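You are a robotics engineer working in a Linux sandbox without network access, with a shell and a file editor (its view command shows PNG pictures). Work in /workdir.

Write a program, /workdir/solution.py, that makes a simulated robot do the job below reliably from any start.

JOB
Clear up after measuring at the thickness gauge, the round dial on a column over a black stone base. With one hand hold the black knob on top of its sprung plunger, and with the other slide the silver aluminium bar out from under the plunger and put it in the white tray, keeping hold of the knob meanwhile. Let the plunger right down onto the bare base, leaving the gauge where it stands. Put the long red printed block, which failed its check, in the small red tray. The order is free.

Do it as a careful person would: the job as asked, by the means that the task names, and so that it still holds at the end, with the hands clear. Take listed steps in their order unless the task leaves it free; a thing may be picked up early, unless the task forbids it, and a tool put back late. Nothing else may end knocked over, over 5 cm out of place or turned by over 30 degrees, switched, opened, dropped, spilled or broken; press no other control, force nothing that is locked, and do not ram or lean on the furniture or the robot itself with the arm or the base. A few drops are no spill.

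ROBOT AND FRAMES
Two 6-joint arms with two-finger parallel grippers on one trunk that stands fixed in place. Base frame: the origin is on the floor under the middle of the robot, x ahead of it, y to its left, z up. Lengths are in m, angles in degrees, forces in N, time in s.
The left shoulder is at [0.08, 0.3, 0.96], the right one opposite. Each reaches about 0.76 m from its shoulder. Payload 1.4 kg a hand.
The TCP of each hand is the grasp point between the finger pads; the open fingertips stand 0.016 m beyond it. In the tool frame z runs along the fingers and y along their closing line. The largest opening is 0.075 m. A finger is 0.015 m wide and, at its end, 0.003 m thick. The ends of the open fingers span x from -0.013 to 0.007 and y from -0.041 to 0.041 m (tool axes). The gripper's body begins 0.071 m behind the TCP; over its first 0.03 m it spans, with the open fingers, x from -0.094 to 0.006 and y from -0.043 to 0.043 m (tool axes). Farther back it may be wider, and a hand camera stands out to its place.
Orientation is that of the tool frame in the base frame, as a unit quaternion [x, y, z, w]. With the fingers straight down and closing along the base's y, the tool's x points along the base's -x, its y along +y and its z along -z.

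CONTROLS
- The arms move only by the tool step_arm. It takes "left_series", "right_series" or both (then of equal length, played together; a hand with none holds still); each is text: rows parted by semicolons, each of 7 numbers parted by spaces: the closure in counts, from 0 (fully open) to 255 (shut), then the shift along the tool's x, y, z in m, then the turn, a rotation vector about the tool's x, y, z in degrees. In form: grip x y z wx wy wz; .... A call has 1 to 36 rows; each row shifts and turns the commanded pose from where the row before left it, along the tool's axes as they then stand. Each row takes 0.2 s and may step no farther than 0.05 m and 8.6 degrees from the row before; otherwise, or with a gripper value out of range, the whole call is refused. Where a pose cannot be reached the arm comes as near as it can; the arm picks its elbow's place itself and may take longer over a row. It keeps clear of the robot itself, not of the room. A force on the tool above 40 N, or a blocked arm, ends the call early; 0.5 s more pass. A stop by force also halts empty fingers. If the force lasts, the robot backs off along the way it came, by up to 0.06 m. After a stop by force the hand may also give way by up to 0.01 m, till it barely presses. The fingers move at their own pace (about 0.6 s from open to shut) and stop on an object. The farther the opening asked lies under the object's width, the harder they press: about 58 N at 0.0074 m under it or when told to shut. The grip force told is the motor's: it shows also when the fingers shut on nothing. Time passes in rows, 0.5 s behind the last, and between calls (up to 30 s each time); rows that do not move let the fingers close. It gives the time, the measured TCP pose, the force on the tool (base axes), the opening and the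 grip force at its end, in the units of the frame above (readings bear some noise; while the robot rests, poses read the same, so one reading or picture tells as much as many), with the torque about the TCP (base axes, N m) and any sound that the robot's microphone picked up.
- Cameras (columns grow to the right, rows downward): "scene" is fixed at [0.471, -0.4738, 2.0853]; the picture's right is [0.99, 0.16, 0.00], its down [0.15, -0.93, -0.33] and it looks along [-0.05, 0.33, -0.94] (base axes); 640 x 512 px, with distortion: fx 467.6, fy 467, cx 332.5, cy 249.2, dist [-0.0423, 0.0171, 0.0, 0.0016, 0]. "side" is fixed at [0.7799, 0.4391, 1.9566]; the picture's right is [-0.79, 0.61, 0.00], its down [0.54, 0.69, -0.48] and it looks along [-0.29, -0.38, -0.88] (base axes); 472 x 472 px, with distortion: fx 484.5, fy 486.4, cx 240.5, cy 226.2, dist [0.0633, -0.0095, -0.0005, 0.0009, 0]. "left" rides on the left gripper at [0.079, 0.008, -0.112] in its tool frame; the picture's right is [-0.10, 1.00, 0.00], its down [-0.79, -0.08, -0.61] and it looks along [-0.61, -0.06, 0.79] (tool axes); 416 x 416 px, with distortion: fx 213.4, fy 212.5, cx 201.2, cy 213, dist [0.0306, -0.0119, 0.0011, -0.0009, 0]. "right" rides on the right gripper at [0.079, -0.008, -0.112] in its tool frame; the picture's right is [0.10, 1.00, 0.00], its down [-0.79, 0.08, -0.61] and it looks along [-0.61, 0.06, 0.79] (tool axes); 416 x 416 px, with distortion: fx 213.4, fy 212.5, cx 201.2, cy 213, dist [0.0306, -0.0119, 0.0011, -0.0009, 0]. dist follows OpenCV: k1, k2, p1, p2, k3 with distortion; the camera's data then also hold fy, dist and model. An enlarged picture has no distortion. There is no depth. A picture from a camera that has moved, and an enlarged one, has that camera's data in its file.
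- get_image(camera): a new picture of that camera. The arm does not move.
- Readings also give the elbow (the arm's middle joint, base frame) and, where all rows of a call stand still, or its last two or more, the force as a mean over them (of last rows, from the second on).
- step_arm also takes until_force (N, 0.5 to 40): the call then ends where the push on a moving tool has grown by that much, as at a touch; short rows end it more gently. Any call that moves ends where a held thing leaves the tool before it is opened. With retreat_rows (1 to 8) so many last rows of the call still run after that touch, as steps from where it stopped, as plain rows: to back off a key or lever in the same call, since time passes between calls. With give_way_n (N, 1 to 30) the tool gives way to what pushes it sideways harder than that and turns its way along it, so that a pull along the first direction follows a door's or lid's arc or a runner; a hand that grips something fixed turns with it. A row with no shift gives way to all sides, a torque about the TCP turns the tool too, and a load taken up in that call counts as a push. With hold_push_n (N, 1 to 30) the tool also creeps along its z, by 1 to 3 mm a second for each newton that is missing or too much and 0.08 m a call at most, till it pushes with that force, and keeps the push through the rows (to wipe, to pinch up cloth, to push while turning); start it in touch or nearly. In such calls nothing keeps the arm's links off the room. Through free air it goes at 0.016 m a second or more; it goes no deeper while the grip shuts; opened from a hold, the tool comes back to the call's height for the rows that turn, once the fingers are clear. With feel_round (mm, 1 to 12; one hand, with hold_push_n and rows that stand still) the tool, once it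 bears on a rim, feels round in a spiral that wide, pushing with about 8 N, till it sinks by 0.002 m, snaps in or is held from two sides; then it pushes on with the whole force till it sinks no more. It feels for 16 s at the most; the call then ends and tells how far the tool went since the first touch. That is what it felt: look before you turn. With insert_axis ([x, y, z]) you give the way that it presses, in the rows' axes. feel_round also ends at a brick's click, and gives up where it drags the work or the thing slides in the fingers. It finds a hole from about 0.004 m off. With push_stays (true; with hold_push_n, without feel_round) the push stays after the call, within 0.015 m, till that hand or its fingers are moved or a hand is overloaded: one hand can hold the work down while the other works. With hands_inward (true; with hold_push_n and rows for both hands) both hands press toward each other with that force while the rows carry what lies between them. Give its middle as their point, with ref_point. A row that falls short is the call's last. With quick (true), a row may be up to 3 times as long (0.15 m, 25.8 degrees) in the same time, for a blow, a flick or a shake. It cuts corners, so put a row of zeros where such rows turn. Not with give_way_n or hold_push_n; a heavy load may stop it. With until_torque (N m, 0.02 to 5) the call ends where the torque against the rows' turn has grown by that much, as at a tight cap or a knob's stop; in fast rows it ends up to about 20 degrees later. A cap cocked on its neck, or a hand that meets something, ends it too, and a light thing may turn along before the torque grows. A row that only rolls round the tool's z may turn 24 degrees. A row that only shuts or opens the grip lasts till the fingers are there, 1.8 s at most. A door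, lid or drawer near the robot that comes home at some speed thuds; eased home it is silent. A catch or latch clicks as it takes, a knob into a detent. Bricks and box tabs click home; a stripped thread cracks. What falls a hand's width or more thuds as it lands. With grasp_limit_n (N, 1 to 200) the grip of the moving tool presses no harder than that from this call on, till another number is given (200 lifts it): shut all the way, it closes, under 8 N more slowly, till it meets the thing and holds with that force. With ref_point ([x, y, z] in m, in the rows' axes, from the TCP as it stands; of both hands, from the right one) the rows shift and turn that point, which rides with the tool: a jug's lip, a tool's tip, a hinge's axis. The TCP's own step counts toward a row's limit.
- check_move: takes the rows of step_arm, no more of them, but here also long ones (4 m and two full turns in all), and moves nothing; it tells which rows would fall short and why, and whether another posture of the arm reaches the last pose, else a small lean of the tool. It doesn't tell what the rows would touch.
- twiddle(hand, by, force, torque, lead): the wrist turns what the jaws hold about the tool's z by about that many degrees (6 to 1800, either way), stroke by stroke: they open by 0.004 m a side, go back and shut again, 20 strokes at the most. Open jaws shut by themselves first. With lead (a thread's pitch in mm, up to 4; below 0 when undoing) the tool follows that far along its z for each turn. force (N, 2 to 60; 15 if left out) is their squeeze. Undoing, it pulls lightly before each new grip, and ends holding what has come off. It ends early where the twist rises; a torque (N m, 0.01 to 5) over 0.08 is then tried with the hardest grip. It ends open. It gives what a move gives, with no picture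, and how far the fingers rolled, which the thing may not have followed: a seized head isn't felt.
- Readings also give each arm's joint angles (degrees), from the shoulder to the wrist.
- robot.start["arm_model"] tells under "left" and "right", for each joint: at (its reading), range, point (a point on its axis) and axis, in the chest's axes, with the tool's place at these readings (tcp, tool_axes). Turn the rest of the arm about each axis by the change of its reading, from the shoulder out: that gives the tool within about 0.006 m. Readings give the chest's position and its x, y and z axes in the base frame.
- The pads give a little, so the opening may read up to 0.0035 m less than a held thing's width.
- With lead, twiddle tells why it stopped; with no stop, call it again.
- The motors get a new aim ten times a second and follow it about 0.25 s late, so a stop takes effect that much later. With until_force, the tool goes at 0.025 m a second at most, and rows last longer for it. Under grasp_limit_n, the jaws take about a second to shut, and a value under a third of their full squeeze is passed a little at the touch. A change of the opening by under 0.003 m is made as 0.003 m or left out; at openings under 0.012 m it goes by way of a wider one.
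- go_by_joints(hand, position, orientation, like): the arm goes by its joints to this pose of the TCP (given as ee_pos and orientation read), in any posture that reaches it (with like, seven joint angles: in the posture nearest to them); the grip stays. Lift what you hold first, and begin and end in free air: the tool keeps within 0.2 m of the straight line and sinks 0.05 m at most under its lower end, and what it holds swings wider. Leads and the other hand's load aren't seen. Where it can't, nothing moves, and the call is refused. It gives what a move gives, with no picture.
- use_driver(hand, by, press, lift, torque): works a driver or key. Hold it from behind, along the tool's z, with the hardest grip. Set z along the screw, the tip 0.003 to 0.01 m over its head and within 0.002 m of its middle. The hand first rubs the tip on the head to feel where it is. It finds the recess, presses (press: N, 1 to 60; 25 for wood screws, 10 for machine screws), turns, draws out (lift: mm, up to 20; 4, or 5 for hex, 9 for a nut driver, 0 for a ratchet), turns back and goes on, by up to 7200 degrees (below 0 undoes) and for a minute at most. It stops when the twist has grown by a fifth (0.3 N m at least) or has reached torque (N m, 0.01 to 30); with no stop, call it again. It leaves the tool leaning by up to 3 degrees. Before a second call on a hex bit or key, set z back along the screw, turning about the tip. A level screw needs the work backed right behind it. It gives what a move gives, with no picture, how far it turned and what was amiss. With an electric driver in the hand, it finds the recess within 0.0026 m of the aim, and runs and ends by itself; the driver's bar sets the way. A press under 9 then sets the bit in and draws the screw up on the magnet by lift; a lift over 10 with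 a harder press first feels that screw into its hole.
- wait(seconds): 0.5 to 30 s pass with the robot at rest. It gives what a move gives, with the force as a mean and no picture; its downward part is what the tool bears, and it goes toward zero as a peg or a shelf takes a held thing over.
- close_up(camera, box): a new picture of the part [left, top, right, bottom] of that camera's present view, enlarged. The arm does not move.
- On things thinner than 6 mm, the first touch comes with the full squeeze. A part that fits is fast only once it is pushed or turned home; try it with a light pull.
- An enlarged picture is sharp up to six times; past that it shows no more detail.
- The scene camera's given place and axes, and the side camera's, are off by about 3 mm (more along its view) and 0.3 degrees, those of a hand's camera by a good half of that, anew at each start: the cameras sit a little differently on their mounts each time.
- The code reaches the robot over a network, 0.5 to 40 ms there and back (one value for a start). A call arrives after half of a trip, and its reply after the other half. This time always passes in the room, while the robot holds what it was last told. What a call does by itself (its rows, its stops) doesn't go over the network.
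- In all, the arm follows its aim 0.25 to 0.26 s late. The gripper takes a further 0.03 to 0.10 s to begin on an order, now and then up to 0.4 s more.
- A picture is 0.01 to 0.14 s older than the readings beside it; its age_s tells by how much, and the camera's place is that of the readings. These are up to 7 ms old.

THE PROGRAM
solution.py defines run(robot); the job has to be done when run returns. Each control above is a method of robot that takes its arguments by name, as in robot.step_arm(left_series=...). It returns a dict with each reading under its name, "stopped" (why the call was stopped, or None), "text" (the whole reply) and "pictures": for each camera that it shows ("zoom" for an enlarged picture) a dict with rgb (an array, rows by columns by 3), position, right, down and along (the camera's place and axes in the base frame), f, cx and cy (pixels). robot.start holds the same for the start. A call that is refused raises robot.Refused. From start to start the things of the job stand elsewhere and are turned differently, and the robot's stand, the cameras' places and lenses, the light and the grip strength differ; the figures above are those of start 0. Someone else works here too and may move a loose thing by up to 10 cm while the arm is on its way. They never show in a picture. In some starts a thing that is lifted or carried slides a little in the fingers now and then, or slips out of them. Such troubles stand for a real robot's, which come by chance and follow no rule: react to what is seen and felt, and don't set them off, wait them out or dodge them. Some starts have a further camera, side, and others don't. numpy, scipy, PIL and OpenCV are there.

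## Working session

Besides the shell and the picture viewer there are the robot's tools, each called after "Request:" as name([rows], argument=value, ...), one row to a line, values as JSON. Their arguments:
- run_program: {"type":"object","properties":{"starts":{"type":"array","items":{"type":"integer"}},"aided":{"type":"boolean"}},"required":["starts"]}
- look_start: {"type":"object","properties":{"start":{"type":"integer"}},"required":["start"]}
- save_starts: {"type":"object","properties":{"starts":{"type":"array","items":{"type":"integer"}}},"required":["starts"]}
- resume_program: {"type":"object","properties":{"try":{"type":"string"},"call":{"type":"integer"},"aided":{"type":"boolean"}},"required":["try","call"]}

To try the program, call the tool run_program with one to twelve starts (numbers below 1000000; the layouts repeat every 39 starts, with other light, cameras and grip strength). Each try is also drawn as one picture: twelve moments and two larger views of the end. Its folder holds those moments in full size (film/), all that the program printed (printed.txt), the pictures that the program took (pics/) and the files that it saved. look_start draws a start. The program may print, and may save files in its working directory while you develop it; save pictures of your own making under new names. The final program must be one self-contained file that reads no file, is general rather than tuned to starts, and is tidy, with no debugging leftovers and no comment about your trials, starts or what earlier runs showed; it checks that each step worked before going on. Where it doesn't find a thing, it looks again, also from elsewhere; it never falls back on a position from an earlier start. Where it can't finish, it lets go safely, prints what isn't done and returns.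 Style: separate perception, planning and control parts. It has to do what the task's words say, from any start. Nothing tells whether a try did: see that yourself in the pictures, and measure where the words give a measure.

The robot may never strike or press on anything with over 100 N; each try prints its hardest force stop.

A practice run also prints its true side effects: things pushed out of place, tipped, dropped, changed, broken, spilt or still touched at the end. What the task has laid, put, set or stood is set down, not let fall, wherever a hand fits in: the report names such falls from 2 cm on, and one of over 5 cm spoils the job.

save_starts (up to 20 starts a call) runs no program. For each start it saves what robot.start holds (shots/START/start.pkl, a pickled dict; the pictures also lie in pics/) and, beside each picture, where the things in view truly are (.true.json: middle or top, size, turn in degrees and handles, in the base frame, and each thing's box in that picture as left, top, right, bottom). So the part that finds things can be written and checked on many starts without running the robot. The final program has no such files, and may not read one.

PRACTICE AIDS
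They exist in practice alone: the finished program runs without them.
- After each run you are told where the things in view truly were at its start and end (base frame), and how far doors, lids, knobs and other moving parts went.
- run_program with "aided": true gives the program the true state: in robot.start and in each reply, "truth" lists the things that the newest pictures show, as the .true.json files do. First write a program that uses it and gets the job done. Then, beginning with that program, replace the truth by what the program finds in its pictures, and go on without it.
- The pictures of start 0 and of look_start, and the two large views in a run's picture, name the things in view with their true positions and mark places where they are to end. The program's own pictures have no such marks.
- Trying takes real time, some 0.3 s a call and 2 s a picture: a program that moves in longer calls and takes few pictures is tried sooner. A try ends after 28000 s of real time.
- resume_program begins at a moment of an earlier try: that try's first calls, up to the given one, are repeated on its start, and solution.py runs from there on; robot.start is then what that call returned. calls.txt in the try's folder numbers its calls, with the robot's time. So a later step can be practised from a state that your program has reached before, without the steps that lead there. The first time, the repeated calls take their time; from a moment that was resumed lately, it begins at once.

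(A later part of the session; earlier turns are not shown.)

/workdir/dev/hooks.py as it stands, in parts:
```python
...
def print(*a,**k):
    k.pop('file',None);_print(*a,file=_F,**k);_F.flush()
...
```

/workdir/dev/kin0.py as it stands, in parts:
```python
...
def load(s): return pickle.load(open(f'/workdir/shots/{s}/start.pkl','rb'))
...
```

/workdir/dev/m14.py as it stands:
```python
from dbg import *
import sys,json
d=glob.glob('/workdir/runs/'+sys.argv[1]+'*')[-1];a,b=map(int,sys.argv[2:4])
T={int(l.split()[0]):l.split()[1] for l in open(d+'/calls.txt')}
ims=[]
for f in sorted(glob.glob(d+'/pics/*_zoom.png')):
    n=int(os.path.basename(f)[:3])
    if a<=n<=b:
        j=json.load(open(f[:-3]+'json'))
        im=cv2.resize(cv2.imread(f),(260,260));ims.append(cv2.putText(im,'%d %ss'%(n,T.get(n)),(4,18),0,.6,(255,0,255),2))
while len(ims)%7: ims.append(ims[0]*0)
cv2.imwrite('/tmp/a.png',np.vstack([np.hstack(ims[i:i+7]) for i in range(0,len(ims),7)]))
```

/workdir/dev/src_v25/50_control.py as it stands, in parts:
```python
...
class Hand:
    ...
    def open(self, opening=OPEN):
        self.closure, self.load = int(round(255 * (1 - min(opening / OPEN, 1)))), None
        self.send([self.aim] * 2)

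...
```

```bash
cd /workdir/dev; cat src/30_eyes.py
```

```text
# ======================================================================================
# Perception: where the hands and the things truly are
# ======================================================================================

ERROR_SPREAD = np.array([0.7, 0.7, 0.5, 3.0, 1.8, 1.8] + [0.0035] * 3 + [0.6] * 3)
ERROR_DRIFT = np.array([0.3, 0.3, 0.3, 0.8, 0.9, 0.7] + [0.0025] * 3 + [0.4] * 3)
FIRM_SEAT = np.array([0.0015, 0.0004, 0.0015, 0.5, 2, 0.5])    # play of a held thing, in the tool's axes
LOOSE_SEAT = np.array([0.008, 0.0005, 0.008, 0.7, 5, 0.7])
SLIPS = ((0, 0), (-10, 0), (10, 0), (-20, 0), (20, 0), (0, 0.018), (0, -0.018))     # its tilts and slides
SURPRISING, MOVED = 4, 0.01        # an arm seems off by so many spreads: allow that things were moved by so much
LIKELY, SURE, CERTAIN, BEYOND_DOUBT = 0.4, 0.5, 0.62, 0.78     # shares of a thing's edges that a picture bears out


class Calibration:
    """A Kalman filter over the errors of one arm, which drift as its posture changes. In the first
    posture, q, the shift of the arm makes up for what the joints' offsets do to the TCP."""

    def __init__(self, side, q):
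        self.arm, self.posture = Arm(side), q
        ties = np.eye(12)
        ties[6:9, :6] = -self.slopes(q)[:3, :6]
        self.covariance = ties @ np.diag(ERROR_SPREAD ** 2) @ ties.T
        self.prior = self.arm, self.posture, self.covariance
        self.mount = None          # correction of the camera's place, in the tool frame

    def unlearn(self):
        self.arm, self.posture, self.covariance = self.prior

    def slopes(self, q):
        """How the tool shifts and turns with each error."""
        here = self.arm.tool(q)
        others = (Arm(self.arm.side, self.arm.errors + step) for step in np.diag(0.01 * ERROR_SPREAD))
        return np.array([np.concatenate(difference(here, arm.tool(q))) for arm in others]).T / (0.01 * ERROR_SPREAD)

    def doubt(self, q):
        """Six shifts and turns by which the tool may be off in this posture."""
        travelled = np.linalg.norm(q - self.posture)
        self.covariance = self.covariance + np.diag(ERROR_DRIFT ** 2) * min(0.06 + travelled / 60, 1.5)
        self.posture, slopes = q, self.slopes(q)
        return np.linalg.cholesky(slopes @ self.covariance @ slopes.T)

    def learn(self, true_pose, doubt, remaining):
        """Takes in a measured pose of the tool, and the covariance that remains of the doubt."""
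        gain = self.covariance @ self.slopes(self.posture).T @ np.linalg.inv(doubt @ doubt.T)
        for _ in range(4):
            miss = np.concatenate(difference(self.arm.tool(self.posture), true_pose))
            self.arm = Arm(self.arm.side, self.arm.errors + gain @ miss)
        self.covariance = self.covariance - gain @ doubt @ (np.eye(6) - remaining) @ (gain @ doubt).T


def plunger_on(T, height):
    """The plunger of a gauge, with its foot at a height over the base."""
    return PLUNGER.at(T @ standing(PLUNGER_X, 0, 0, STONE + height))


def gauge_with_parts(T):
    """The gauge as after measuring: the bar lies across the base, under the plunger."""
    return [GAUGE.at(T), plunger_on(T, BAR.size[2]), BAR.at(T @ standing(PLUNGER_X + 0.003, 0, 90, STONE))]


def own_freedoms(things, spread):
    """How things may lie other than thought. The first stands on the bench; the others lie on
    or in it, and go along with it."""
    groups = []
    for k, thing in enumerate(things[1:], 1):
        along, across = thing.pose[:3, 0], thing.pose[:3, 1]
        if thing.name == "plunger":
            groups.append(Freedoms([k], thing.middle, np.r_[2 * spread * Z, 0, 0, 0]))
        elif things[0].name == "gauge" and lies_on(thing, things[0]):
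            groups.append(Freedoms([k], thing.middle, [np.r_[6 * spread * along, 0, 0, 0],
                                                       np.r_[spread / 2 * across, 0, 0, 0], np.r_[0, 0, 0, 2 * Z]]))
        else:
            groups.append(floating([k], thing.middle, 2 * spread, 1500 * spread))
    return groups + [sliding(range(len(things)), things[0].middle, spread, 500 * spread)]


def shows_through(picture, thing, trays):
    """The share of the edges of trays behind a thing that the picture shows all the same."""
    bare, behind = (Fit(picture, trays, [], front).refined(np.zeros(0), (1.5,)) for front in ([], [thing]))
    return (bare.support @ bare.seen - behind.support @ behind.seen) / (bare.seen.sum() - behind.seen.sum() + 20)


def fit_resting(picture, guesses, others):
    """The likeliest way in which a thing rests, or None; the first guess may settle it. Edges
    that the trays among the other things account for do not count."""
    trays, masked = [other for other in others if len(other.walls)], copy.deepcopy(picture)
    for column, row in Fit(picture, trays, []).linearised(np.zeros(0), 2)[0].round().astype(int).tolist():
        cv2.circle(masked.covered, (column, row), 2, 1, -1)
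    fits = []
    for guess in guesses:
        level = Freedoms([0], guess.middle, np.diag([0.005, 0.005, 0.001, 0.7, 0.7, 5]))
        fit = likeliest(masked, [guess], level if guess.level else floating([0], guess.middle, 0.003, 4), others)
        found = fit.things[0]
        if found.level == guess.level and shows_through(picture, found, trays) < SURE:
            if guess is guesses[0] and fit.support[0] - fit.clash > BEYOND_DOUBT:
                return fit
            fits.append((colour_share(picture, found), fit))
    least = max([0.5, *(share - 0.15 for share, _ in fits)])
    return max((fit for share, fit in fits if share > least), key=lambda fit: fit.evidence, default=None)


class Eyes:
    """Keeps the poses of the things, by name, and brings them up to date from pictures."""

    def __init__(self, rig):
        self.rig, self.things = rig, {}
        self.doubted = set()       # names of the things that may have gone from their poses
        self.witnesses = {}        # of each thing: the cameras that can make it out where it is
        self.homes = {}            # of each thing: where it was first seen
        self.handled = set()       # names of the trays that a hand may have moved
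        self.bench = None          # pose of the bench's front edge
        self.overhead = [camera for camera in ("scene", "side") if camera in rig.robot.start["pictures"]]

    def __getitem__(self, kind):
        return self.things[kind.name]

    def knows(self, kind):
        return kind.name in self.things

    def trusts(self, kind):
        return self.knows(kind) and kind.name not in self.doubted

    def keep(self, *things):
        self.things.update({thing.name: thing for thing in things})
        self.doubted -= {thing.name for thing in things}

    def doubt(self, kind):
        self.doubted.add(kind.name)

    def forget(self, *kinds):
        for kind in kinds:
            self.things.pop(kind.name, None)

    def others(self, *kinds):
        return [thing for name, thing in self.things.items() if name not in [kind.name for kind in kinds]]

    def home(self, tray):
        """Where a tray belongs. Unless it has been moved, by whomever, its latest pose tells that best."""
        now = self[tray].pose
        first = min((self.homes[tray.name] @ pose(turn(Z, yaw)) for yaw in (0, 180)), key=lambda T: apart(T, now)[1])
        return first if tray.name in self.handled or 0.03 < apart(first, now)[0] < 0.12 else now

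    def gauge_parts(self):
        return [GAUGE, PLUNGER] + [BAR] * (self.knows(BAR) and lies_on(self[BAR], self[GAUGE]))

    def bearers(self, kind):
        """A list of the one thing that this lies on or in, or leans against; empty on the bare bench."""
        return bearers(self[kind], self.others(kind, PLUNGER))

    def placed(self, picture, camera):
        """Puts a hand's camera where it truly is, for a picture that has it where it is read."""
        hand = self.rig.hands.get(camera)
        if hand:
            mount = pose() if hand.calibration.mount is None else hand.calibration.mount
            picture.move(hand.pose @ mount @ inverse(hand.read_pose))
        return picture

    def frame(self, camera, points, margin):
        """The part of a camera's view that holds the points, with a margin round them."""
        whole = Picture(self.rig.robot.start["pictures"][camera])
        if camera in self.rig.hands:
            hand = self.rig.hands[camera]
            whole.move(hand.read_pose @ inverse(hand.first_pose))
        if points is None:
            return [0, 0, *whole.size.tolist()]
        uv = self.placed(whole, camera).project(points)
        span = np.ptp(uv, axis=0) + 2 * margin * whole.f / max(np.median(whole.depth(points)), 0.1)
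        size = whole.size * np.clip((span / whole.size).max(), 0.2, 1)
        corner = np.clip((uv.min(0) + uv.max(0) - size) / 2, 0, whole.size - size)
        return np.concatenate([corner, corner + size]).astype(int).tolist()

    def picture(self, camera, points=None, margin=0.0):
        """A close-up of some points, or the whole view, with what the robot covers in it marked."""
        reply = self.rig.robot.close_up(camera=camera, box=self.frame(camera, points, margin))
        picture = self.placed(Picture(reply["pictures"]["zoom"]), camera)
        for side, hand in self.rig.hands.items():
            for finger in (-1, 1):
                points = apply(hand.pose, finger_points(FINGER, hand.opening, finger))
                if (picture.depth(points) > 0.02).all():
                    picture.fill(picture.covered, points)
            body = carried(hand.pose, PALM) if side == camera else hand.spheres() + (0, 0, 0, 0.008)
            for *centre, radius in body[picture.depth(body[:, :3]) > 0.04]:
                column, row = picture.project(np.array(centre)).astype(int).tolist()
                cv2.circle(picture.covered, (column, row), int(radius * picture.f / picture.depth(centre)), 1, -1)
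        picture.covered = cv2.dilate(picture.covered, np.ones((7, 7), np.uint8))
        return picture

    def blockers(self, things):
        return self.others(*things) + [hand.held for hand in self.rig.hands.values() if hand.load]

    def exposed(self, camera, thing):
        """Whether a fixed camera has a thing in view, past the robot."""
        whole, corners = Picture(self.rig.robot.start["pictures"][camera]), thing.corners()
        spheres = np.vstack([hand.spheres() for hand in self.rig.hands.values()])
        spans = np.linalg.norm(whole.project(corners)[:, None] - whole.project(spheres[:, :3]), axis=2)
        free = (spans > (spheres[:, 3] + 0.01) * whole.f / whole.depth(spheres[:, :3])).all(1)
        return (free & whole.shows(corners)).mean() > 0.8

    def examine(self, camera, guess):
        """Fits a thing in a close-up. Gives it, back on the bench, with its parts, and how sure that is.
        The slant of a hand's camera is told by that of the thing."""
        things = gauge_with_parts(guess.pose) if guess.name == GAUGE.name else [guess]
        picture = self.picture(camera, np.vstack([thing.corners() for thing in things]), 0.034)
        errors = (0.004, 0.15) if camera in self.overhead else (0.005, 2.0)
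        freedoms = own_freedoms(things, 0.008) + [floating(range(len(things)), picture.eye, *errors)]
        fit = Fit(picture, things, freedoms, self.blockers(things)).solved()
        first, sight = fit.things[0], fit.things[0].middle - picture.eye
        if camera not in self.overhead:
            sight = Rotation.align_vectors([Z], [first.pose[:3, 2]])[0].apply(sight)
        place = picture.eye + sight * (guess.middle[2] - picture.eye[2]) / sight[2]
        levelled = standing(*place[:2], yaw_of(first.pose), guess.pose[2, 3]) @ inverse(first.pose)
        sure = fit.support @ fit.seen / max(fit.seen.sum(), 1) - fit.clash - overflow(picture, first, fit.blockers)
        sure *= min(fit.seen[0] / 60, colour_share(picture, first) / 0.6, 1)
        if guess.name == BLOCK.name and sure > SURE:
            hollow = Fit(picture, [RED_TRAY.at(first.pose)], [floating([0], first.middle, 0.004, 2)]).solved()
            sure *= hollow.support[0] < SURE
        return [thing.at(levelled @ thing.pose) for thing in fit.things], sure

    def search(self, kind, camera):
        """Looks for a thing all over the bench, where most of it would be in view and there is room for it."""
        picture, best, surest = self.picture(camera), None, SURE
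        known = [other for other in self.others(kind, PLUNGER) if self.trusts(other)]

        def taken(thing):
            return any(np.linalg.norm((thing.middle - other.middle)[:2]) < 0.03
                       or other.name == GAUGE.name and overlap([other], [thing]) > 0.012 for other in known)

        for guess in (guess for shape in stances(kind) for guess in candidates(picture, shape, self.bench, 8)):
            if not taken(guess) and open_share(picture, guess, known) > 0.6:
                things, sure = self.examine(camera, guess)
                if sure > surest and not taken(things[0]):
                    best, surest = things, sure
                if surest > CERTAIN:
                    break
        if best:
            self.keep(*best)
            self.witnesses[kind.name] = {camera}
            self.homes.setdefault(kind.name, best[0].pose)
        return bool(best)

    def confirm(self, kind):
        """Checks from above that a thing is where it was. Unless it is in doubt, it is taken to
        have stayed while the robot hides it from its witnesses."""
        cameras = [camera for camera in self.overhead if self.knows(kind) and self.exposed(camera, self[kind])]
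        fits = {camera: self.examine(camera, self[kind]) for camera in cameras}
        sightings = {camera: things for camera, (things, sure) in fits.items() if sure > SURE}
        witnesses = self.witnesses.get(kind.name, set(self.overhead))
        if sightings:
            self.witnesses[kind.name] = witnesses.difference(cameras).union(sightings)
            things = next(iter(sightings.values()))
            if not self.trusts(kind) or apart(things[0].pose, self[kind].pose)[0] > 0.015:
                self.keep(*things)
        elif witnesses.intersection(cameras):
            self.doubt(kind)
        return self.trusts(kind)

    def find(self, kind):
        return self.confirm(kind) or any(self.search(kind, camera) for camera in self.overhead)

    def measure_mount(self, hand):
        """Finds from the open fingers how the hand's camera sits."""
        fingers = FINGERS.at(hand.pose)
        picture = self.picture(hand.side, apply(hand.pose, np.vstack([wire.points for wire in FINGERS.solids])), 0.005)
        picture.covered[:] = 0
        fit = Fit(picture, [fingers], [floating([0], picture.eye, 0.0012, 0.12)]).solved()
        if fit.score > LIKELY:
            hand.calibration.mount = inverse(fit.things[0].pose) @ hand.pose

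    def measure_load(self, hand, picture):
        """Finds how the load sits in the fingers; it may have slid or tipped in them."""
        here, held = hand.pose, hand.held
        pad, across = apply(here, PAD), here[:3, 1]
        firm, loose = (Freedoms([0], pad, np.kron(np.eye(2), here[:3, :3].T) * play[:, None])
                       for play in (FIRM_SEAT, LOOSE_SEAT))
        fit = likeliest(picture, [held], firm, self.others())
        if fit.support[0] < BEYOND_DOUBT:
            guesses = [held.at(shifted(swivel(pad, tilt, across) @ held.pose, slide * np.cross(across, Z)))
                       for tilt, slide in SLIPS]
            slipped = likeliest(picture, guesses, loose, self.others())
            if slipped.support[0] > SURE and slipped.evidence > fit.evidence + 8:
                fit = slipped
        if fit.support[0] > LIKELY:
            hand.load = held.at(inverse(here) @ fit.things[0].pose)

    def look(self, hand, *kinds, spread=0.002):
        """Measures with the hand's camera where the hand truly is beside these things, how they
        lie, and how its load sits. Gives those of them that the picture bears out."""
        if hand.calibration.mount is None and hand.opening > OPEN - 0.001:
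            self.measure_mount(hand)
        things, load = [self[kind] for kind in kinds], [hand.held] if hand.load else []
        here, doubt = hand.pose, hand.calibration.doubt(hand.joints)
        errors = Freedoms(range(len(things)), here[:3, 3], doubt.T)
        margin = 0.01 + 2 * np.linalg.norm(doubt[:3], axis=1).max()
        picture = self.picture(hand.side, np.vstack([thing.corners() for thing in things + load]), margin)
        if load:
            self.measure_load(hand, picture)
        for play in (spread, MOVED):
            fit = Fit(picture, things, own_freedoms(things, play) + [errors], self.blockers(things)).solved()
            if fit.support[0] < LIKELY or np.linalg.norm(fit.amounts[-6:]) < SURPRISING:
                break
        least = SURE if kinds[0].name in (BLOCK.name, BAR.name) else LIKELY
        least += overflow(picture, fit.things[0], fit.blockers)
        if fit.seen[0] < 30 or fit.support[0] < least or colour_share(picture, fit.things[0], load) < 0.5:
            return []
        error = errors.motion(fit.amounts[-6:])
        hand.calibration.learn(inverse(error) @ here, doubt, np.linalg.inv(fit.certainty)[-6:, -6:])
        seen = [k for k in range(len(things)) if fit.support[k] > LIKELY]
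        self.keep(*(fit.things[k].at(inverse(error) @ fit.things[k].pose) for k in seen))
        return [kinds[k] for k in seen]

    def hangs_on(self, hand, tray, since):
        """Whether a tray has come along with the hand, which has risen from a pose."""
        guesses = [self[tray], tray.at(hand.pose @ inverse(since) @ self[tray].pose)]
        halfway = between(guesses[0].pose, guesses[1].pose, 0.5)[:3, 3]
        picture = self.picture(hand.side, np.vstack([guess.corners() for guess in guesses]), 0.005)
        fit = likeliest(picture, guesses, floating([0], halfway, 0.0025, 2), self.blockers([tray]))
        return fit.support[0] > LIKELY and fit.things[0].pose[2, 3] > halfway[2]

    def look_round(self, hand, kind, reach, least):
        """Whether the hand's camera finds a thing at rest within reach of its pose. On the bare
        bench it has to be certain; on or in another thing, it has to have the least support."""
        others = self.others(kind)
        guesses = list(resting_places(self[kind], others, reach))
        picture = self.picture(hand.side, np.vstack([guess.corners() for guess in guesses]), 0.005)
        fit = fit_resting(picture, guesses, others)
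        if fit and fit.evidence > 15:
            found = fit.things[0].resting(fit.start[0].pose[2, 3]) if fit.things[0].level else fit.things[0]
            if fit.support[0] > (least if bearers(found, others) else CERTAIN):
                self.keep(found)
                return True
        self.doubt(kind)
        return False
```

```bash
cd /workdir/dev; export OMP_NUM_THREADS=1; ls ../runs/079_start929/pics | grep png | tail -45 | tr '\n' ' '; sed -n '190,295p' ../runs/079_start929/calls.txt | tr '\n' ';'; PYTHONPATH=.:$PYTHONPATH python m14.py 079_start929 215 400; cat ../runs/079_start929/pics/$(ls ../runs/079_start929/pics | grep json | tail -1); cat hooks.py
```

```text
155_zoom.png 162_zoom.png 177_zoom.png 187_zoom.png 193_zoom.png 198_zoom.png 200_zoom.png 209_zoom.png 210_zoom.png 213_zoom.png 218_zoom.png 224_zoom.png 225_zoom.png 228_zoom.png 242_zoom.png 244_zoom.png 245_zoom.png 246_zoom.png 247_zoom.png 248_zoom.png 249_zoom.png 250_zoom.png 251_zoom.png 252_zoom.png 253_zoom.png 254_zoom.png 255_zoom.png 256_zoom.png 257_zoom.png 260_zoom.png 261_zoom.png 262_zoom.png 263_zoom.png 266_zoom.png 268_zoom.png 271_zoom.png 272_zoom.png 276_zoom.png 279_zoom.png 281_zoom.png 291_zoom.png 298_zoom.png 312_zoom.png 313_zoom.png 328_zoom.png 190 287.4 s close_up;191 289.0 s step_arm;192 289.9 s step_arm;193 291.9 s step_arm;194 292.8 s step_arm;195 293.8 s step_arm;196 293.8 s close_up;197 294.6 s close_up;198 299.3 s step_arm;199 299.3 s close_up;200 309.6 s step_arm;201 310.5 s step_arm;202 311.5 s step_arm;203 312.4 s step_arm;204 313.4 s step_arm;205 314.3 s step_arm;206 315.2 s step_arm;207 316.2 s step_arm;208 317.1 s step_arm;209 318.3 s step_arm;210 320.7 s step_arm;211 322.7 s step_arm;212 322.8 s close_up;213 325.6 s step_arm;214 325.7 s close_up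;215 326.0 s close_up;216 326.3 s close_up;217 328.0 s close_up;218 328.4 s close_up;219 328.7 s close_up;220 328.9 s close_up;221 329.2 s close_up;222 329.6 s close_up;223 329.9 s close_up;224 330.3 s close_up;225 330.6 s close_up;226 330.9 s close_up;227 331.3 s close_up;228 332.5 s step_arm;229 332.5 s close_up;230 332.9 s close_up;231 333.2 s close_up;232 334.9 s close_up;233 336.8 s step_arm;234 339.4 s step_arm;235 339.4 s close_up;236 342.2 s wait;237 342.2 s close_up;238 343.5 s step_arm;239 345.1 s step_arm;240 345.1 s close_up;241 345.9 s close_up;242 358.1 s step_arm;243 359.7 s step_arm;244 359.7 s close_up;245 362.7 s step_arm;246 364.1 s step_arm;247 364.1 s close_up;248 365.4 s step_arm;249 365.5 s close_up;250 366.8 s step_arm;251 367.7 s step_arm;252 368.7 s step_arm;253 369.6 s step_arm;254 370.6 s step_arm;255 372.7 s step_arm;256 374.9 s step_arm;257 377.9 s step_arm;258 378.0 s close_up;259 380.0 s step_arm;260 380.9 s step_arm;261 381.9 s step_arm;262 382.8 s step_arm;263 383.8 s step_arm;264 384.8 s step_arm;265 384.8 s close_up;266 386.6 s step_arm;267 387.6 s step_arm;268 388.5 s step_arm;269 389.5 s step_arm;270 390.4 s step_arm;271 391.4 s step_arm;272 392.3 s step_arm;273 393.3 s step_arm;274 394.4 s step_arm;275 395.4 s step_arm;276 396.3 s step_arm;277 398.1 s step_arm;278 398.1 s close_up;279 398.9 s close_up;280 412.9 s step_arm;281 413.9 s step_arm;282 414.8 s step_arm;283 415.8 s step_arm;284 416.7 s step_arm;285 417.7 s step_arm;286 418.6 s step_arm;287 419.6 s step_arm;288 420.5 s step_arm;289 421.5 s step_arm;290 422.4 s step_arm;291 423.8 s step_arm;292 426.1 s step_arm;293 426.2 s close_up;294 427.3 s step_arm;295 430.1 s step_arm;{"position": [0.3676, -0.3133, 1.0696], "right": [0.0505, 0.9939, -0.0988], "down": [-0.4174, 0.1109, 0.9019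], "along": [0.9073, -0.0043, 0.4204], "f": 215.2, "cx": 200.2, "cy": 214.0, "age_s": 0.045}

# ---------------- dev hooks
import pickle,time,traceback
np.set_printoptions(precision=4,suppress=True,linewidth=200)
_L={'follow':[],'fits':[],'pic':None,'n':0,'rig':None,'truth':None}
_F=open('log.txt','w');_print=print
def print(*a,**k):
    k.pop('file',None);_print(*a,file=_F,**k);_F.flush()
def _wrap(cls,name,after=None,before=None):
    old=getattr(cls,name)
    def new(self,*a,**k):
        if before: before(self,*a,**k)
        r=old(self,*a,**k)
        if after: after(self,r,*a,**k)
        return r
    setattr(cls,name,new)
def _t(): return '%6.1f'%_L['rig'].readings['t']
def _nm(a): return ','.join(getattr(x,'name',getattr(x,'side','')) for x in a if hasattr(x,'name') or hasattr(x,'side'))
class _Px:
    def __init__(s,r): s._r=r
    def __getattr__(s,n): return getattr(s._r,n)
    def close_up(s,**k):
        r=s._r.close_up(**k);t=r.get('truth')
        if isinstance(t,dict): t=t.get('things',t)
        _L['truth']=t;_L['cam']=k['camera'];return r
def _rig(self,r,robot): _L['rig']=self;self.robot=_Px(robot)
_wrap(Rig,'__init__',_rig)
def _step(self,r,**k):
    ex=[f'{a}: {b}' for a,b in self.readings.items() if a=='stopped' and b or 'reach' in a or 'sound' in a or 'hear' in a]
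    if r or ex: print(_t(),'  !!',r,ex)
_wrap(Rig,'step',_step)
def _fol(self,r,post):
    _L['follow'].append((self.side,_L['rig'].readings['t'],np.array(post),self.joints,self.way,self.sag.copy(),self.order,self.closure,_L['rig'].readings[self.side+'_contact_force']))
_wrap(Hand,'follow',_fol)
def _set0(self,*a,**k): _L['n']=len(_L['follow']);_L['m']=difference(self.pose,a[0])[0]
def _set(self,r,goal,w,*a,**k):
    if len(_L['follow'])>_L['n']: print(_t(),'   settle',self.side[0],len(_L['follow'])-_L['n'],np.round(1000*_L['m'],1),'->',np.round(1000*difference(self.pose,goal)[0],1),'%.1f'%self.miss(goal,w))
_wrap(Hand,'settle',_set,_set0)
def _cr0(self,goal,*a,**k): _L['c']=(len(_L['follow']),self.pose[:3,3],goal)
def _cr(self,r,goal,*a,**k):
    n,p,g=_L['c'];d=g[:3,3]-p;d/=np.linalg.norm(d)+1e-9;P=np.array([self.arm.tool(f[3])[:3,3]-p for f in _L['follow'][n:]]);off=P-np.outer(P@d,d)
    print(_t(),'   creep',self.side[0],len(P),'len %.0f'%(1000*np.linalg.norm(g[:3,3]-p)),'off',np.round(1000*np.linalg.norm(off,axis=1),1),'F',_L['rig'].readings[self.side+'_contact_force'])
_wrap(Hand,'creep',_cr,_cr0)
def _grip(self,r,*a): print(_t(),'   grip',self.side[0],a,'%.1f'%(1000*self.opening),_L['rig'].readings[self.side+'_grip_force'])
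_wrap(Hand,'shut',_grip)
def _op(self,r,*a): print(_t(),'   open',self.side[0],['%.1f'%(1e3*x) for x in a],'%.1f'%(1000*self.opening),_L['rig'].readings[self.side+'_grip_force'])
_wrap(Hand,'open',_op)
def _sol(self,r,*a):
    if _L.get('mute'): return
    p=self.picture;_L['last']=r
    uv=r.linearised(r.amounts,4)[0]
    im=p.rgb[:,:,::-1].copy();im[p.covered>0]=(im[p.covered>0]*0.8+np.array([50,20,0])).astype(np.uint8)
    for u,v in uv: cv2.circle(im,(int(u*16),int(v*16)),10,(0,255,0),-1,cv2.LINE_AA,4)
    for h in _L['rig'].hands.values():
        if h.load and _L['cam']==h.side:
            for u,v in Fit(p,[h.held],[],r.things).linearised(np.zeros(0),4)[0]: cv2.circle(im,(int(u*16),int(v*16)),10,(0,200,255),-1,cv2.LINE_AA,4)
    k=len(_L['fits']);cv2.putText(im,f'{k} {_t()} {r.things[0].name} {r.support[0]:.2f}',(4,16),0,0.55,(255,0,255),2)
    cv2.imwrite(f'fit{k:03d}.jpg',im)
    _L['fits'].append(dict(t=_L['rig'].readings['t'],rgb=cv2.imencode('.png',p.rgb)[1],cov=cv2.imencode('.png',p.covered)[1],eye=p.eye,axes=p.axes,f=p.f,centre=p.centre,start=[(t.name,t.pose) for t in self.start],end=[(t.name,t.pose) for t in r.things],fr=[(g.members,g.pivot,g.twists) for g in self.freedoms],bl=[(t.name,t.pose) for t in self.blockers],support=r.support,seen=r.seen,truth=_L['truth'],cam=_L['cam'],hands={n:(h.pose,h.read_pose,h.joints,h.opening) for n,h in _L['rig'].hands.items()}))
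_wrap(Fit,'solved',_sol)
_lik=likeliest
def likeliest(*a):
    _L['mute']=True;r=_lik(*a);_L['mute']=False;_L.setdefault('lik',[]).append(r);return r
_fi=fit_resting
def fit_resting(*a):
    _L['fi']=_fi(*a);return _L['fi']
def _ml0(self,hand,p): _L['h0']=hand.held;_L['lik']=[]
def _ml(self,r,hand,p):
    a,b=_L['h0'],hand.held;T=hand.pose;ax=np.array([np.cross(T[:3,1],Z),T[:3,1],Z])
    print(_t(),'   load',' '.join('%.2f/%d'%(F.support[0],F.seen[0]) for F in _L['lik']),np.round(1000*ax@(b.middle-a.middle),1),'%.1f'%apart(a.pose,b.pose)[1])
_wrap(Eyes,'measure_load',_ml,_ml0)
def _li(self,r,hand,kind,tray,*a):
    F=_L['fi']
    if F is None: return print(_t(),'  round none')
    _sol(F,F);print(_t(),f'  round#{len(_L["fits"])-1}',tray,r,'%.2f/%d'%(F.support[0],F.seen[0]),np.round(F.things[0].middle,3),'tilt %.0f'%np.degrees(np.arccos(min(F.things[0].pose[2,2],1))))
_wrap(Eyes,'look_round',_li)
def _lk0(self,hand,*a,**k): _L['p0']=hand.pose
def _lk(self,r,hand,*kinds,**k):
    F=_L['last'];sh,sp=difference(_L['p0'],hand.pose)
    print(_t(),f'  look#{len(_L["fits"])-1}',hand.side[0],_nm(kinds),len(r),np.round(F.support,2),F.seen,'corr',np.round(sh*1000,1),np.round(sp,1),'own',np.round(F.amounts[:-6],1))
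_wrap(Eyes,'look',_lk,_lk0)
def _ex(self,r,cam,g): print(_t(),f'  examine#{len(_L["fits"])-1}',cam,g.name,'%.2f'%r[1],np.round(r[0][0].middle,3),'%.0f'%yaw_of(r[0][0].pose),np.round(_L['last'].support,2))
_wrap(Eyes,'examine',_ex)
def _mm(self,r,hand): print(_t(),'  mount',hand.side,'%.2f'%_L['last'].score,None if hand.calibration.mount is None else np.round(1000*hand.calibration.mount[:3,3],1))
_wrap(Eyes,'measure_mount',_mm)
for _n in [n for n in vars(Worker) if not n.startswith('_') and n not in('space','travel','look','check_load','run','fallen','check_knob','plunger_rest','withdraw','choose_end')]:
    _wrap(Worker,_n,None,(lambda n:lambda self,*a,**k:print(_t(),n,self.hand.side[0],_nm(a)))(_n))
_rp=Job.report
def _rep(self,what,sb):
    if sb: _print('NOT DONE',what,sb)
    return _rp(self,what,sb)
Job.report=_rep
def _wf(name,show):
    old=globals()[name]
    def new(*a,**k):
        r=old(*a,**k)
        if r is not None and (type(r) is not tuple or r[0] is not None): print(_t(),'   plan',name,show(r))
        return r
    globals()[name]=new
_g=lambda g:'w%.0f o%.0f hp%s x%.0f'%(g.width*1e3,g.opening*1e3,np.round(heading_and_pitch(g.tool)),1e3*apply(g.tool,PAD)[0])
_wf('choose_grasp',_g);_wf('end_grasp',lambda r:_g(r[0])+' c%.1f'%r[1])
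_si=Setback.__init__
def _sb(self,*a): print(_t(),'SETBACK',*a);_print(_t(),str(a[0])[:90]);Exception.__init__(self,*a)
Setback.__init__=_sb
_pe=Job.persist
def _per(self,step,*a,**k):
    def guarded(*a):
        try: return step(*a)
        except Setback: raise
        except Exception as e: traceback.print_exc(file=_F);_print('FAULT',repr(e));raise
    return _pe(self,guarded,*a,**k)
Job.persist=_per
_run=run
def run(robot):
    t=time.time()
    try: _run(robot)
    except Exception as e: traceback.print_exc(file=_F);_print('CRASH',repr(e))
    finally:
        pickle.dump({k:_L[k] for k in('follow','fits')},open('log.pkl','wb'));print('real %.0f s, cpu %.0f'%(time.time()-t,time.process_time()))
def _ho0(self,*a): _L['lik']=[]
def _ho(self,r,hand,tray,since):
    F=_L['lik'][-1];_sol(F,F);print(_t(),f'  hangs#{len(_L["fits"])-1}',r,'%.2f/%d'%(F.support[0],F.seen[0]),'risen %.0f'%(1e3*(hand.pose[2,3]-since[2,3])),'tray z %.1f'%(1e3*(F.things[0].pose[2,3]-BENCH)),'pitch %.0f'%heading_and_pitch(hand.pose)[1])
_wrap(Eyes,'hangs_on',_ho,_ho0)
_wf('choose_push',lambda p:'tip%s hp%s sh%s -> %s %.0f'%(np.round(1e3*apply(p.tool,PAD)),np.round(heading_and_pitch(p.tool)),np.round(1e3*p.shift),np.round(p.outcome.middle,3),yaw_of(p.outcome.pose)))
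```

View /tmp/a.png

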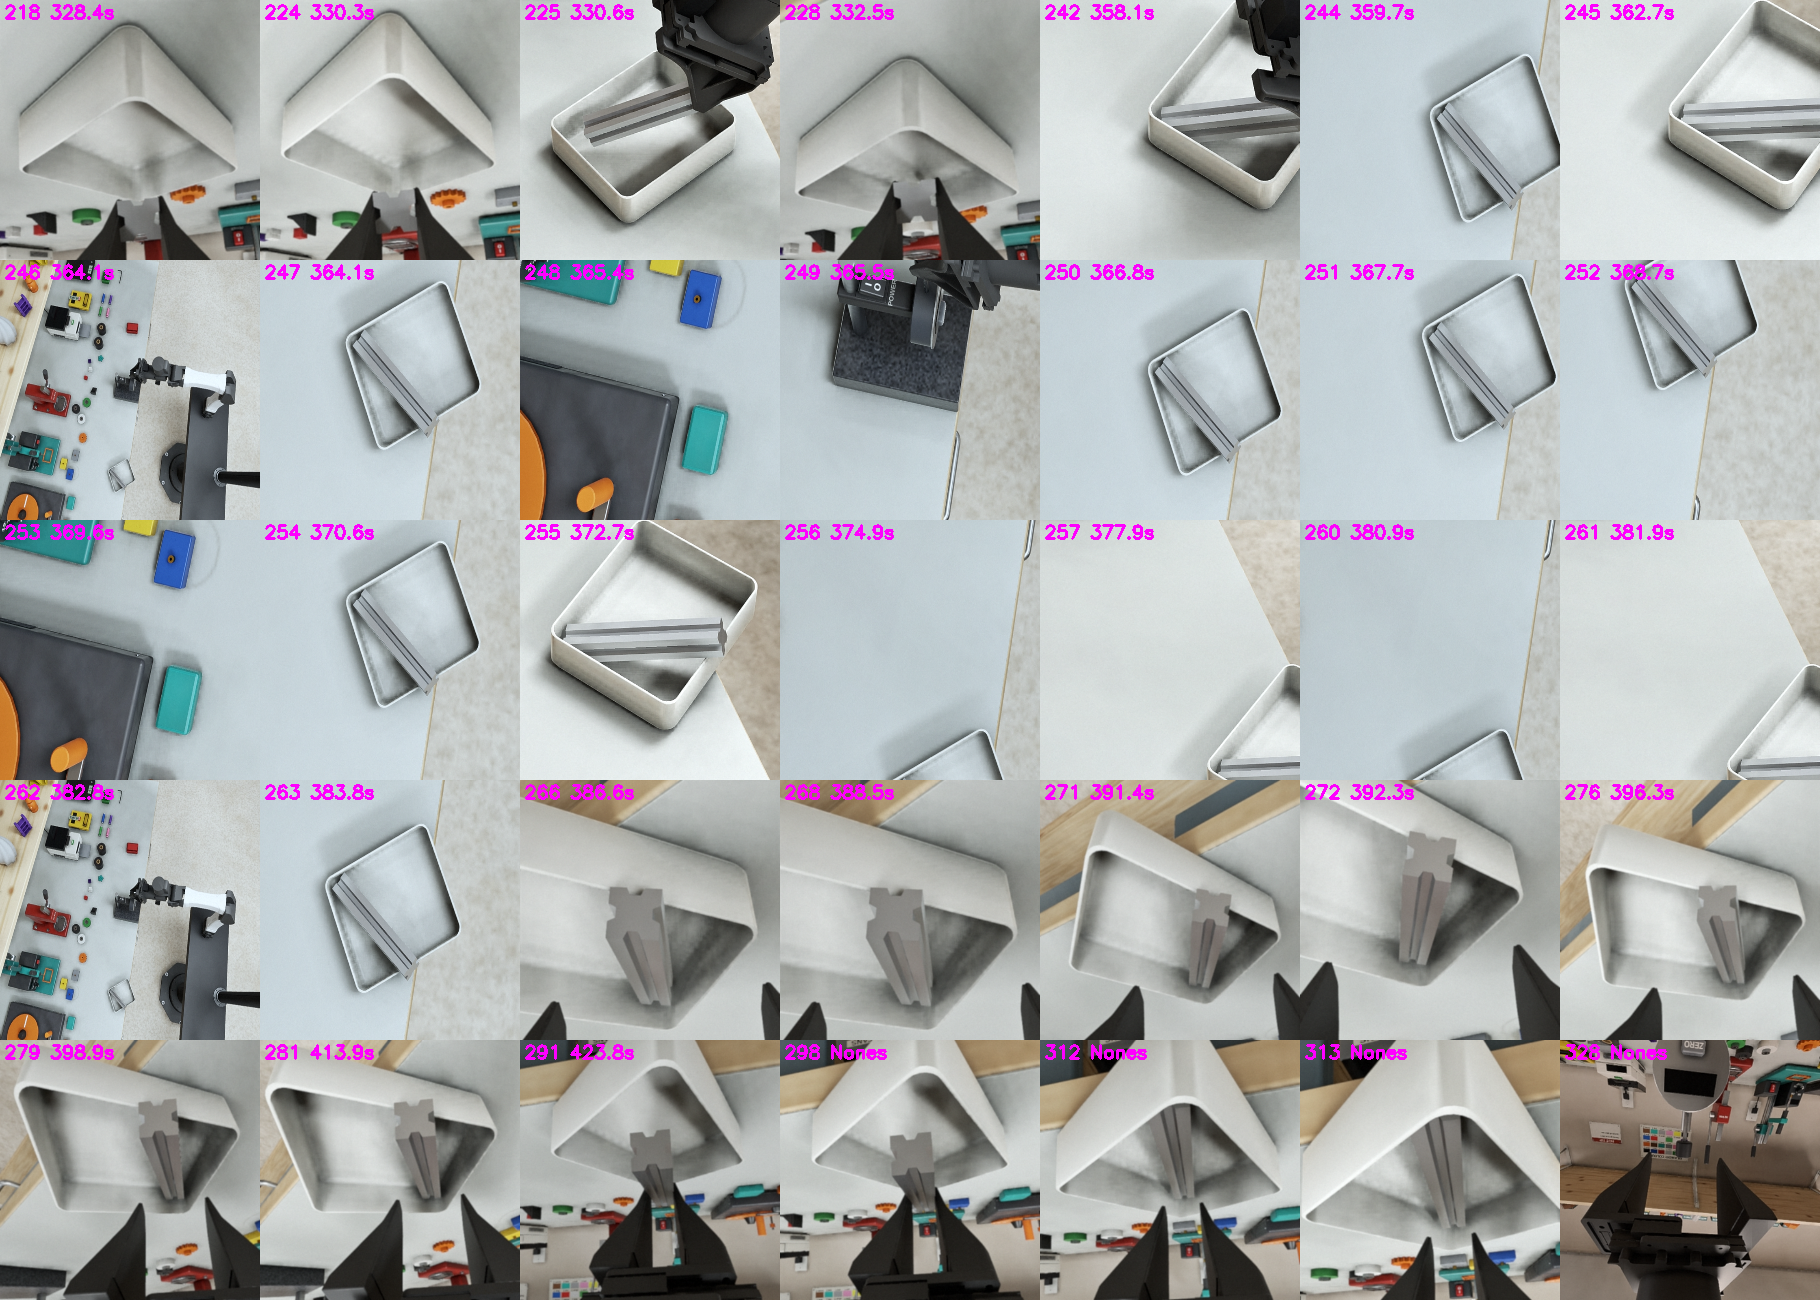

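```bash
cd /workdir/dev; export OMP_NUM_THREADS=1; python - <<'E'
import cv2,json,numpy as np
d='/workdir/runs/079_start929/pics/'
ims=[]
for n in (200,209,210,213,218,224,225,228,242):
    im=cv2.resize(cv2.imread(d+'%03d_zoom.png'%n),(480,480));j=json.load(open(d+'%03d_zoom.json'%n));print(n,j['position'],j['along'],j['f'],j['cx'],j['cy'])
    ims.append(cv2.putText(im,str(n),(4,22),0,.8,(255,0,255),2))
cv2.imwrite('/tmp/a.png',np.vstack([np.hstack(ims[i:i+3]) for i in (0,3,6)]))
E
sed -n '170,215p' ../runs/079_start929/calls.txt | tr '\n' ';'; ls ../runs/079_start929/film
```

```text
200 [0.4098, -0.1444, 0.9169] [0.5096, -0.8424, 0.1753] 300.1 163.3 137.7
209 [0.4491, 0.0576, 2.1716] [0.0554, -0.3047, -0.9508] 2602.4 597.7 -307.5
210 [0.8771, 0.7919, 2.0488] [-0.2541, -0.7011, -0.6663] 2952.7 295.5 -344.3
213 [0.4195, -0.0021, 0.9943] [0.9481, -0.3089, -0.076] 385.8 218.5 381.1
218 [0.429, 0.012, 0.9814] [0.9473, -0.3088, -0.0852] 419.8 230.2 377.2
224 [0.4384, 0.0104, 0.9961] [0.9227, -0.3184, -0.2172] 421.8 223.5 364.3
225 [0.8771, 0.7919, 2.0488] [-0.2541, -0.7011, -0.6663] 2950.4 300.0 -350.6
228 [0.4342, 0.012, 0.9739] [0.9241, -0.3227, -0.2044] 423.4 224.6 348.2
242 [0.8771, 0.7919, 2.0488] [-0.2541, -0.7011, -0.6663] 3240.5 188.5 -671.2
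170 266.7 s step_arm;171 266.8 s close_up;172 269.1 s step_arm;173 269.1 s close_up;174 270.7 s step_arm;175 271.7 s step_arm;176 272.6 s step_arm;177 273.6 s step_arm;178 274.5 s step_arm;179 275.5 s step_arm;180 276.4 s step_arm;181 278.2 s step_arm;182 278.2 s close_up;183 278.5 s close_up;184 282.6 s step_arm;185 282.6 s close_up;186 284.5 s step_arm;187 285.4 s step_arm;188 286.4 s step_arm;189 287.3 s step_arm;190 287.4 s close_up;191 289.0 s step_arm;192 289.9 s step_arm;193 291.9 s step_arm;194 292.8 s step_arm;195 293.8 s step_arm;196 293.8 s close_up;197 294.6 s close_up;198 299.3 s step_arm;199 299.3 s close_up;200 309.6 s step_arm;201 310.5 s step_arm;202 311.5 s step_arm;203 312.4 s step_arm;204 313.4 s step_arm;205 314.3 s step_arm;206 315.2 s step_arm;207 316.2 s step_arm;208 317.1 s step_arm;209 318.3 s step_arm;210 320.7 s step_arm;211 322.7 s step_arm;212 322.8 s close_up;213 325.6 s step_arm;214 325.7 s close_up;215 326.0 s close_up;00_0s.png
01_16s.png
02_46s.png
03_64s.png
04_100s.png
05_127s.png
06_160s.png
07_216s.png
08_253s.png
09_299s.png
10_378s.png
11_430s.png
```

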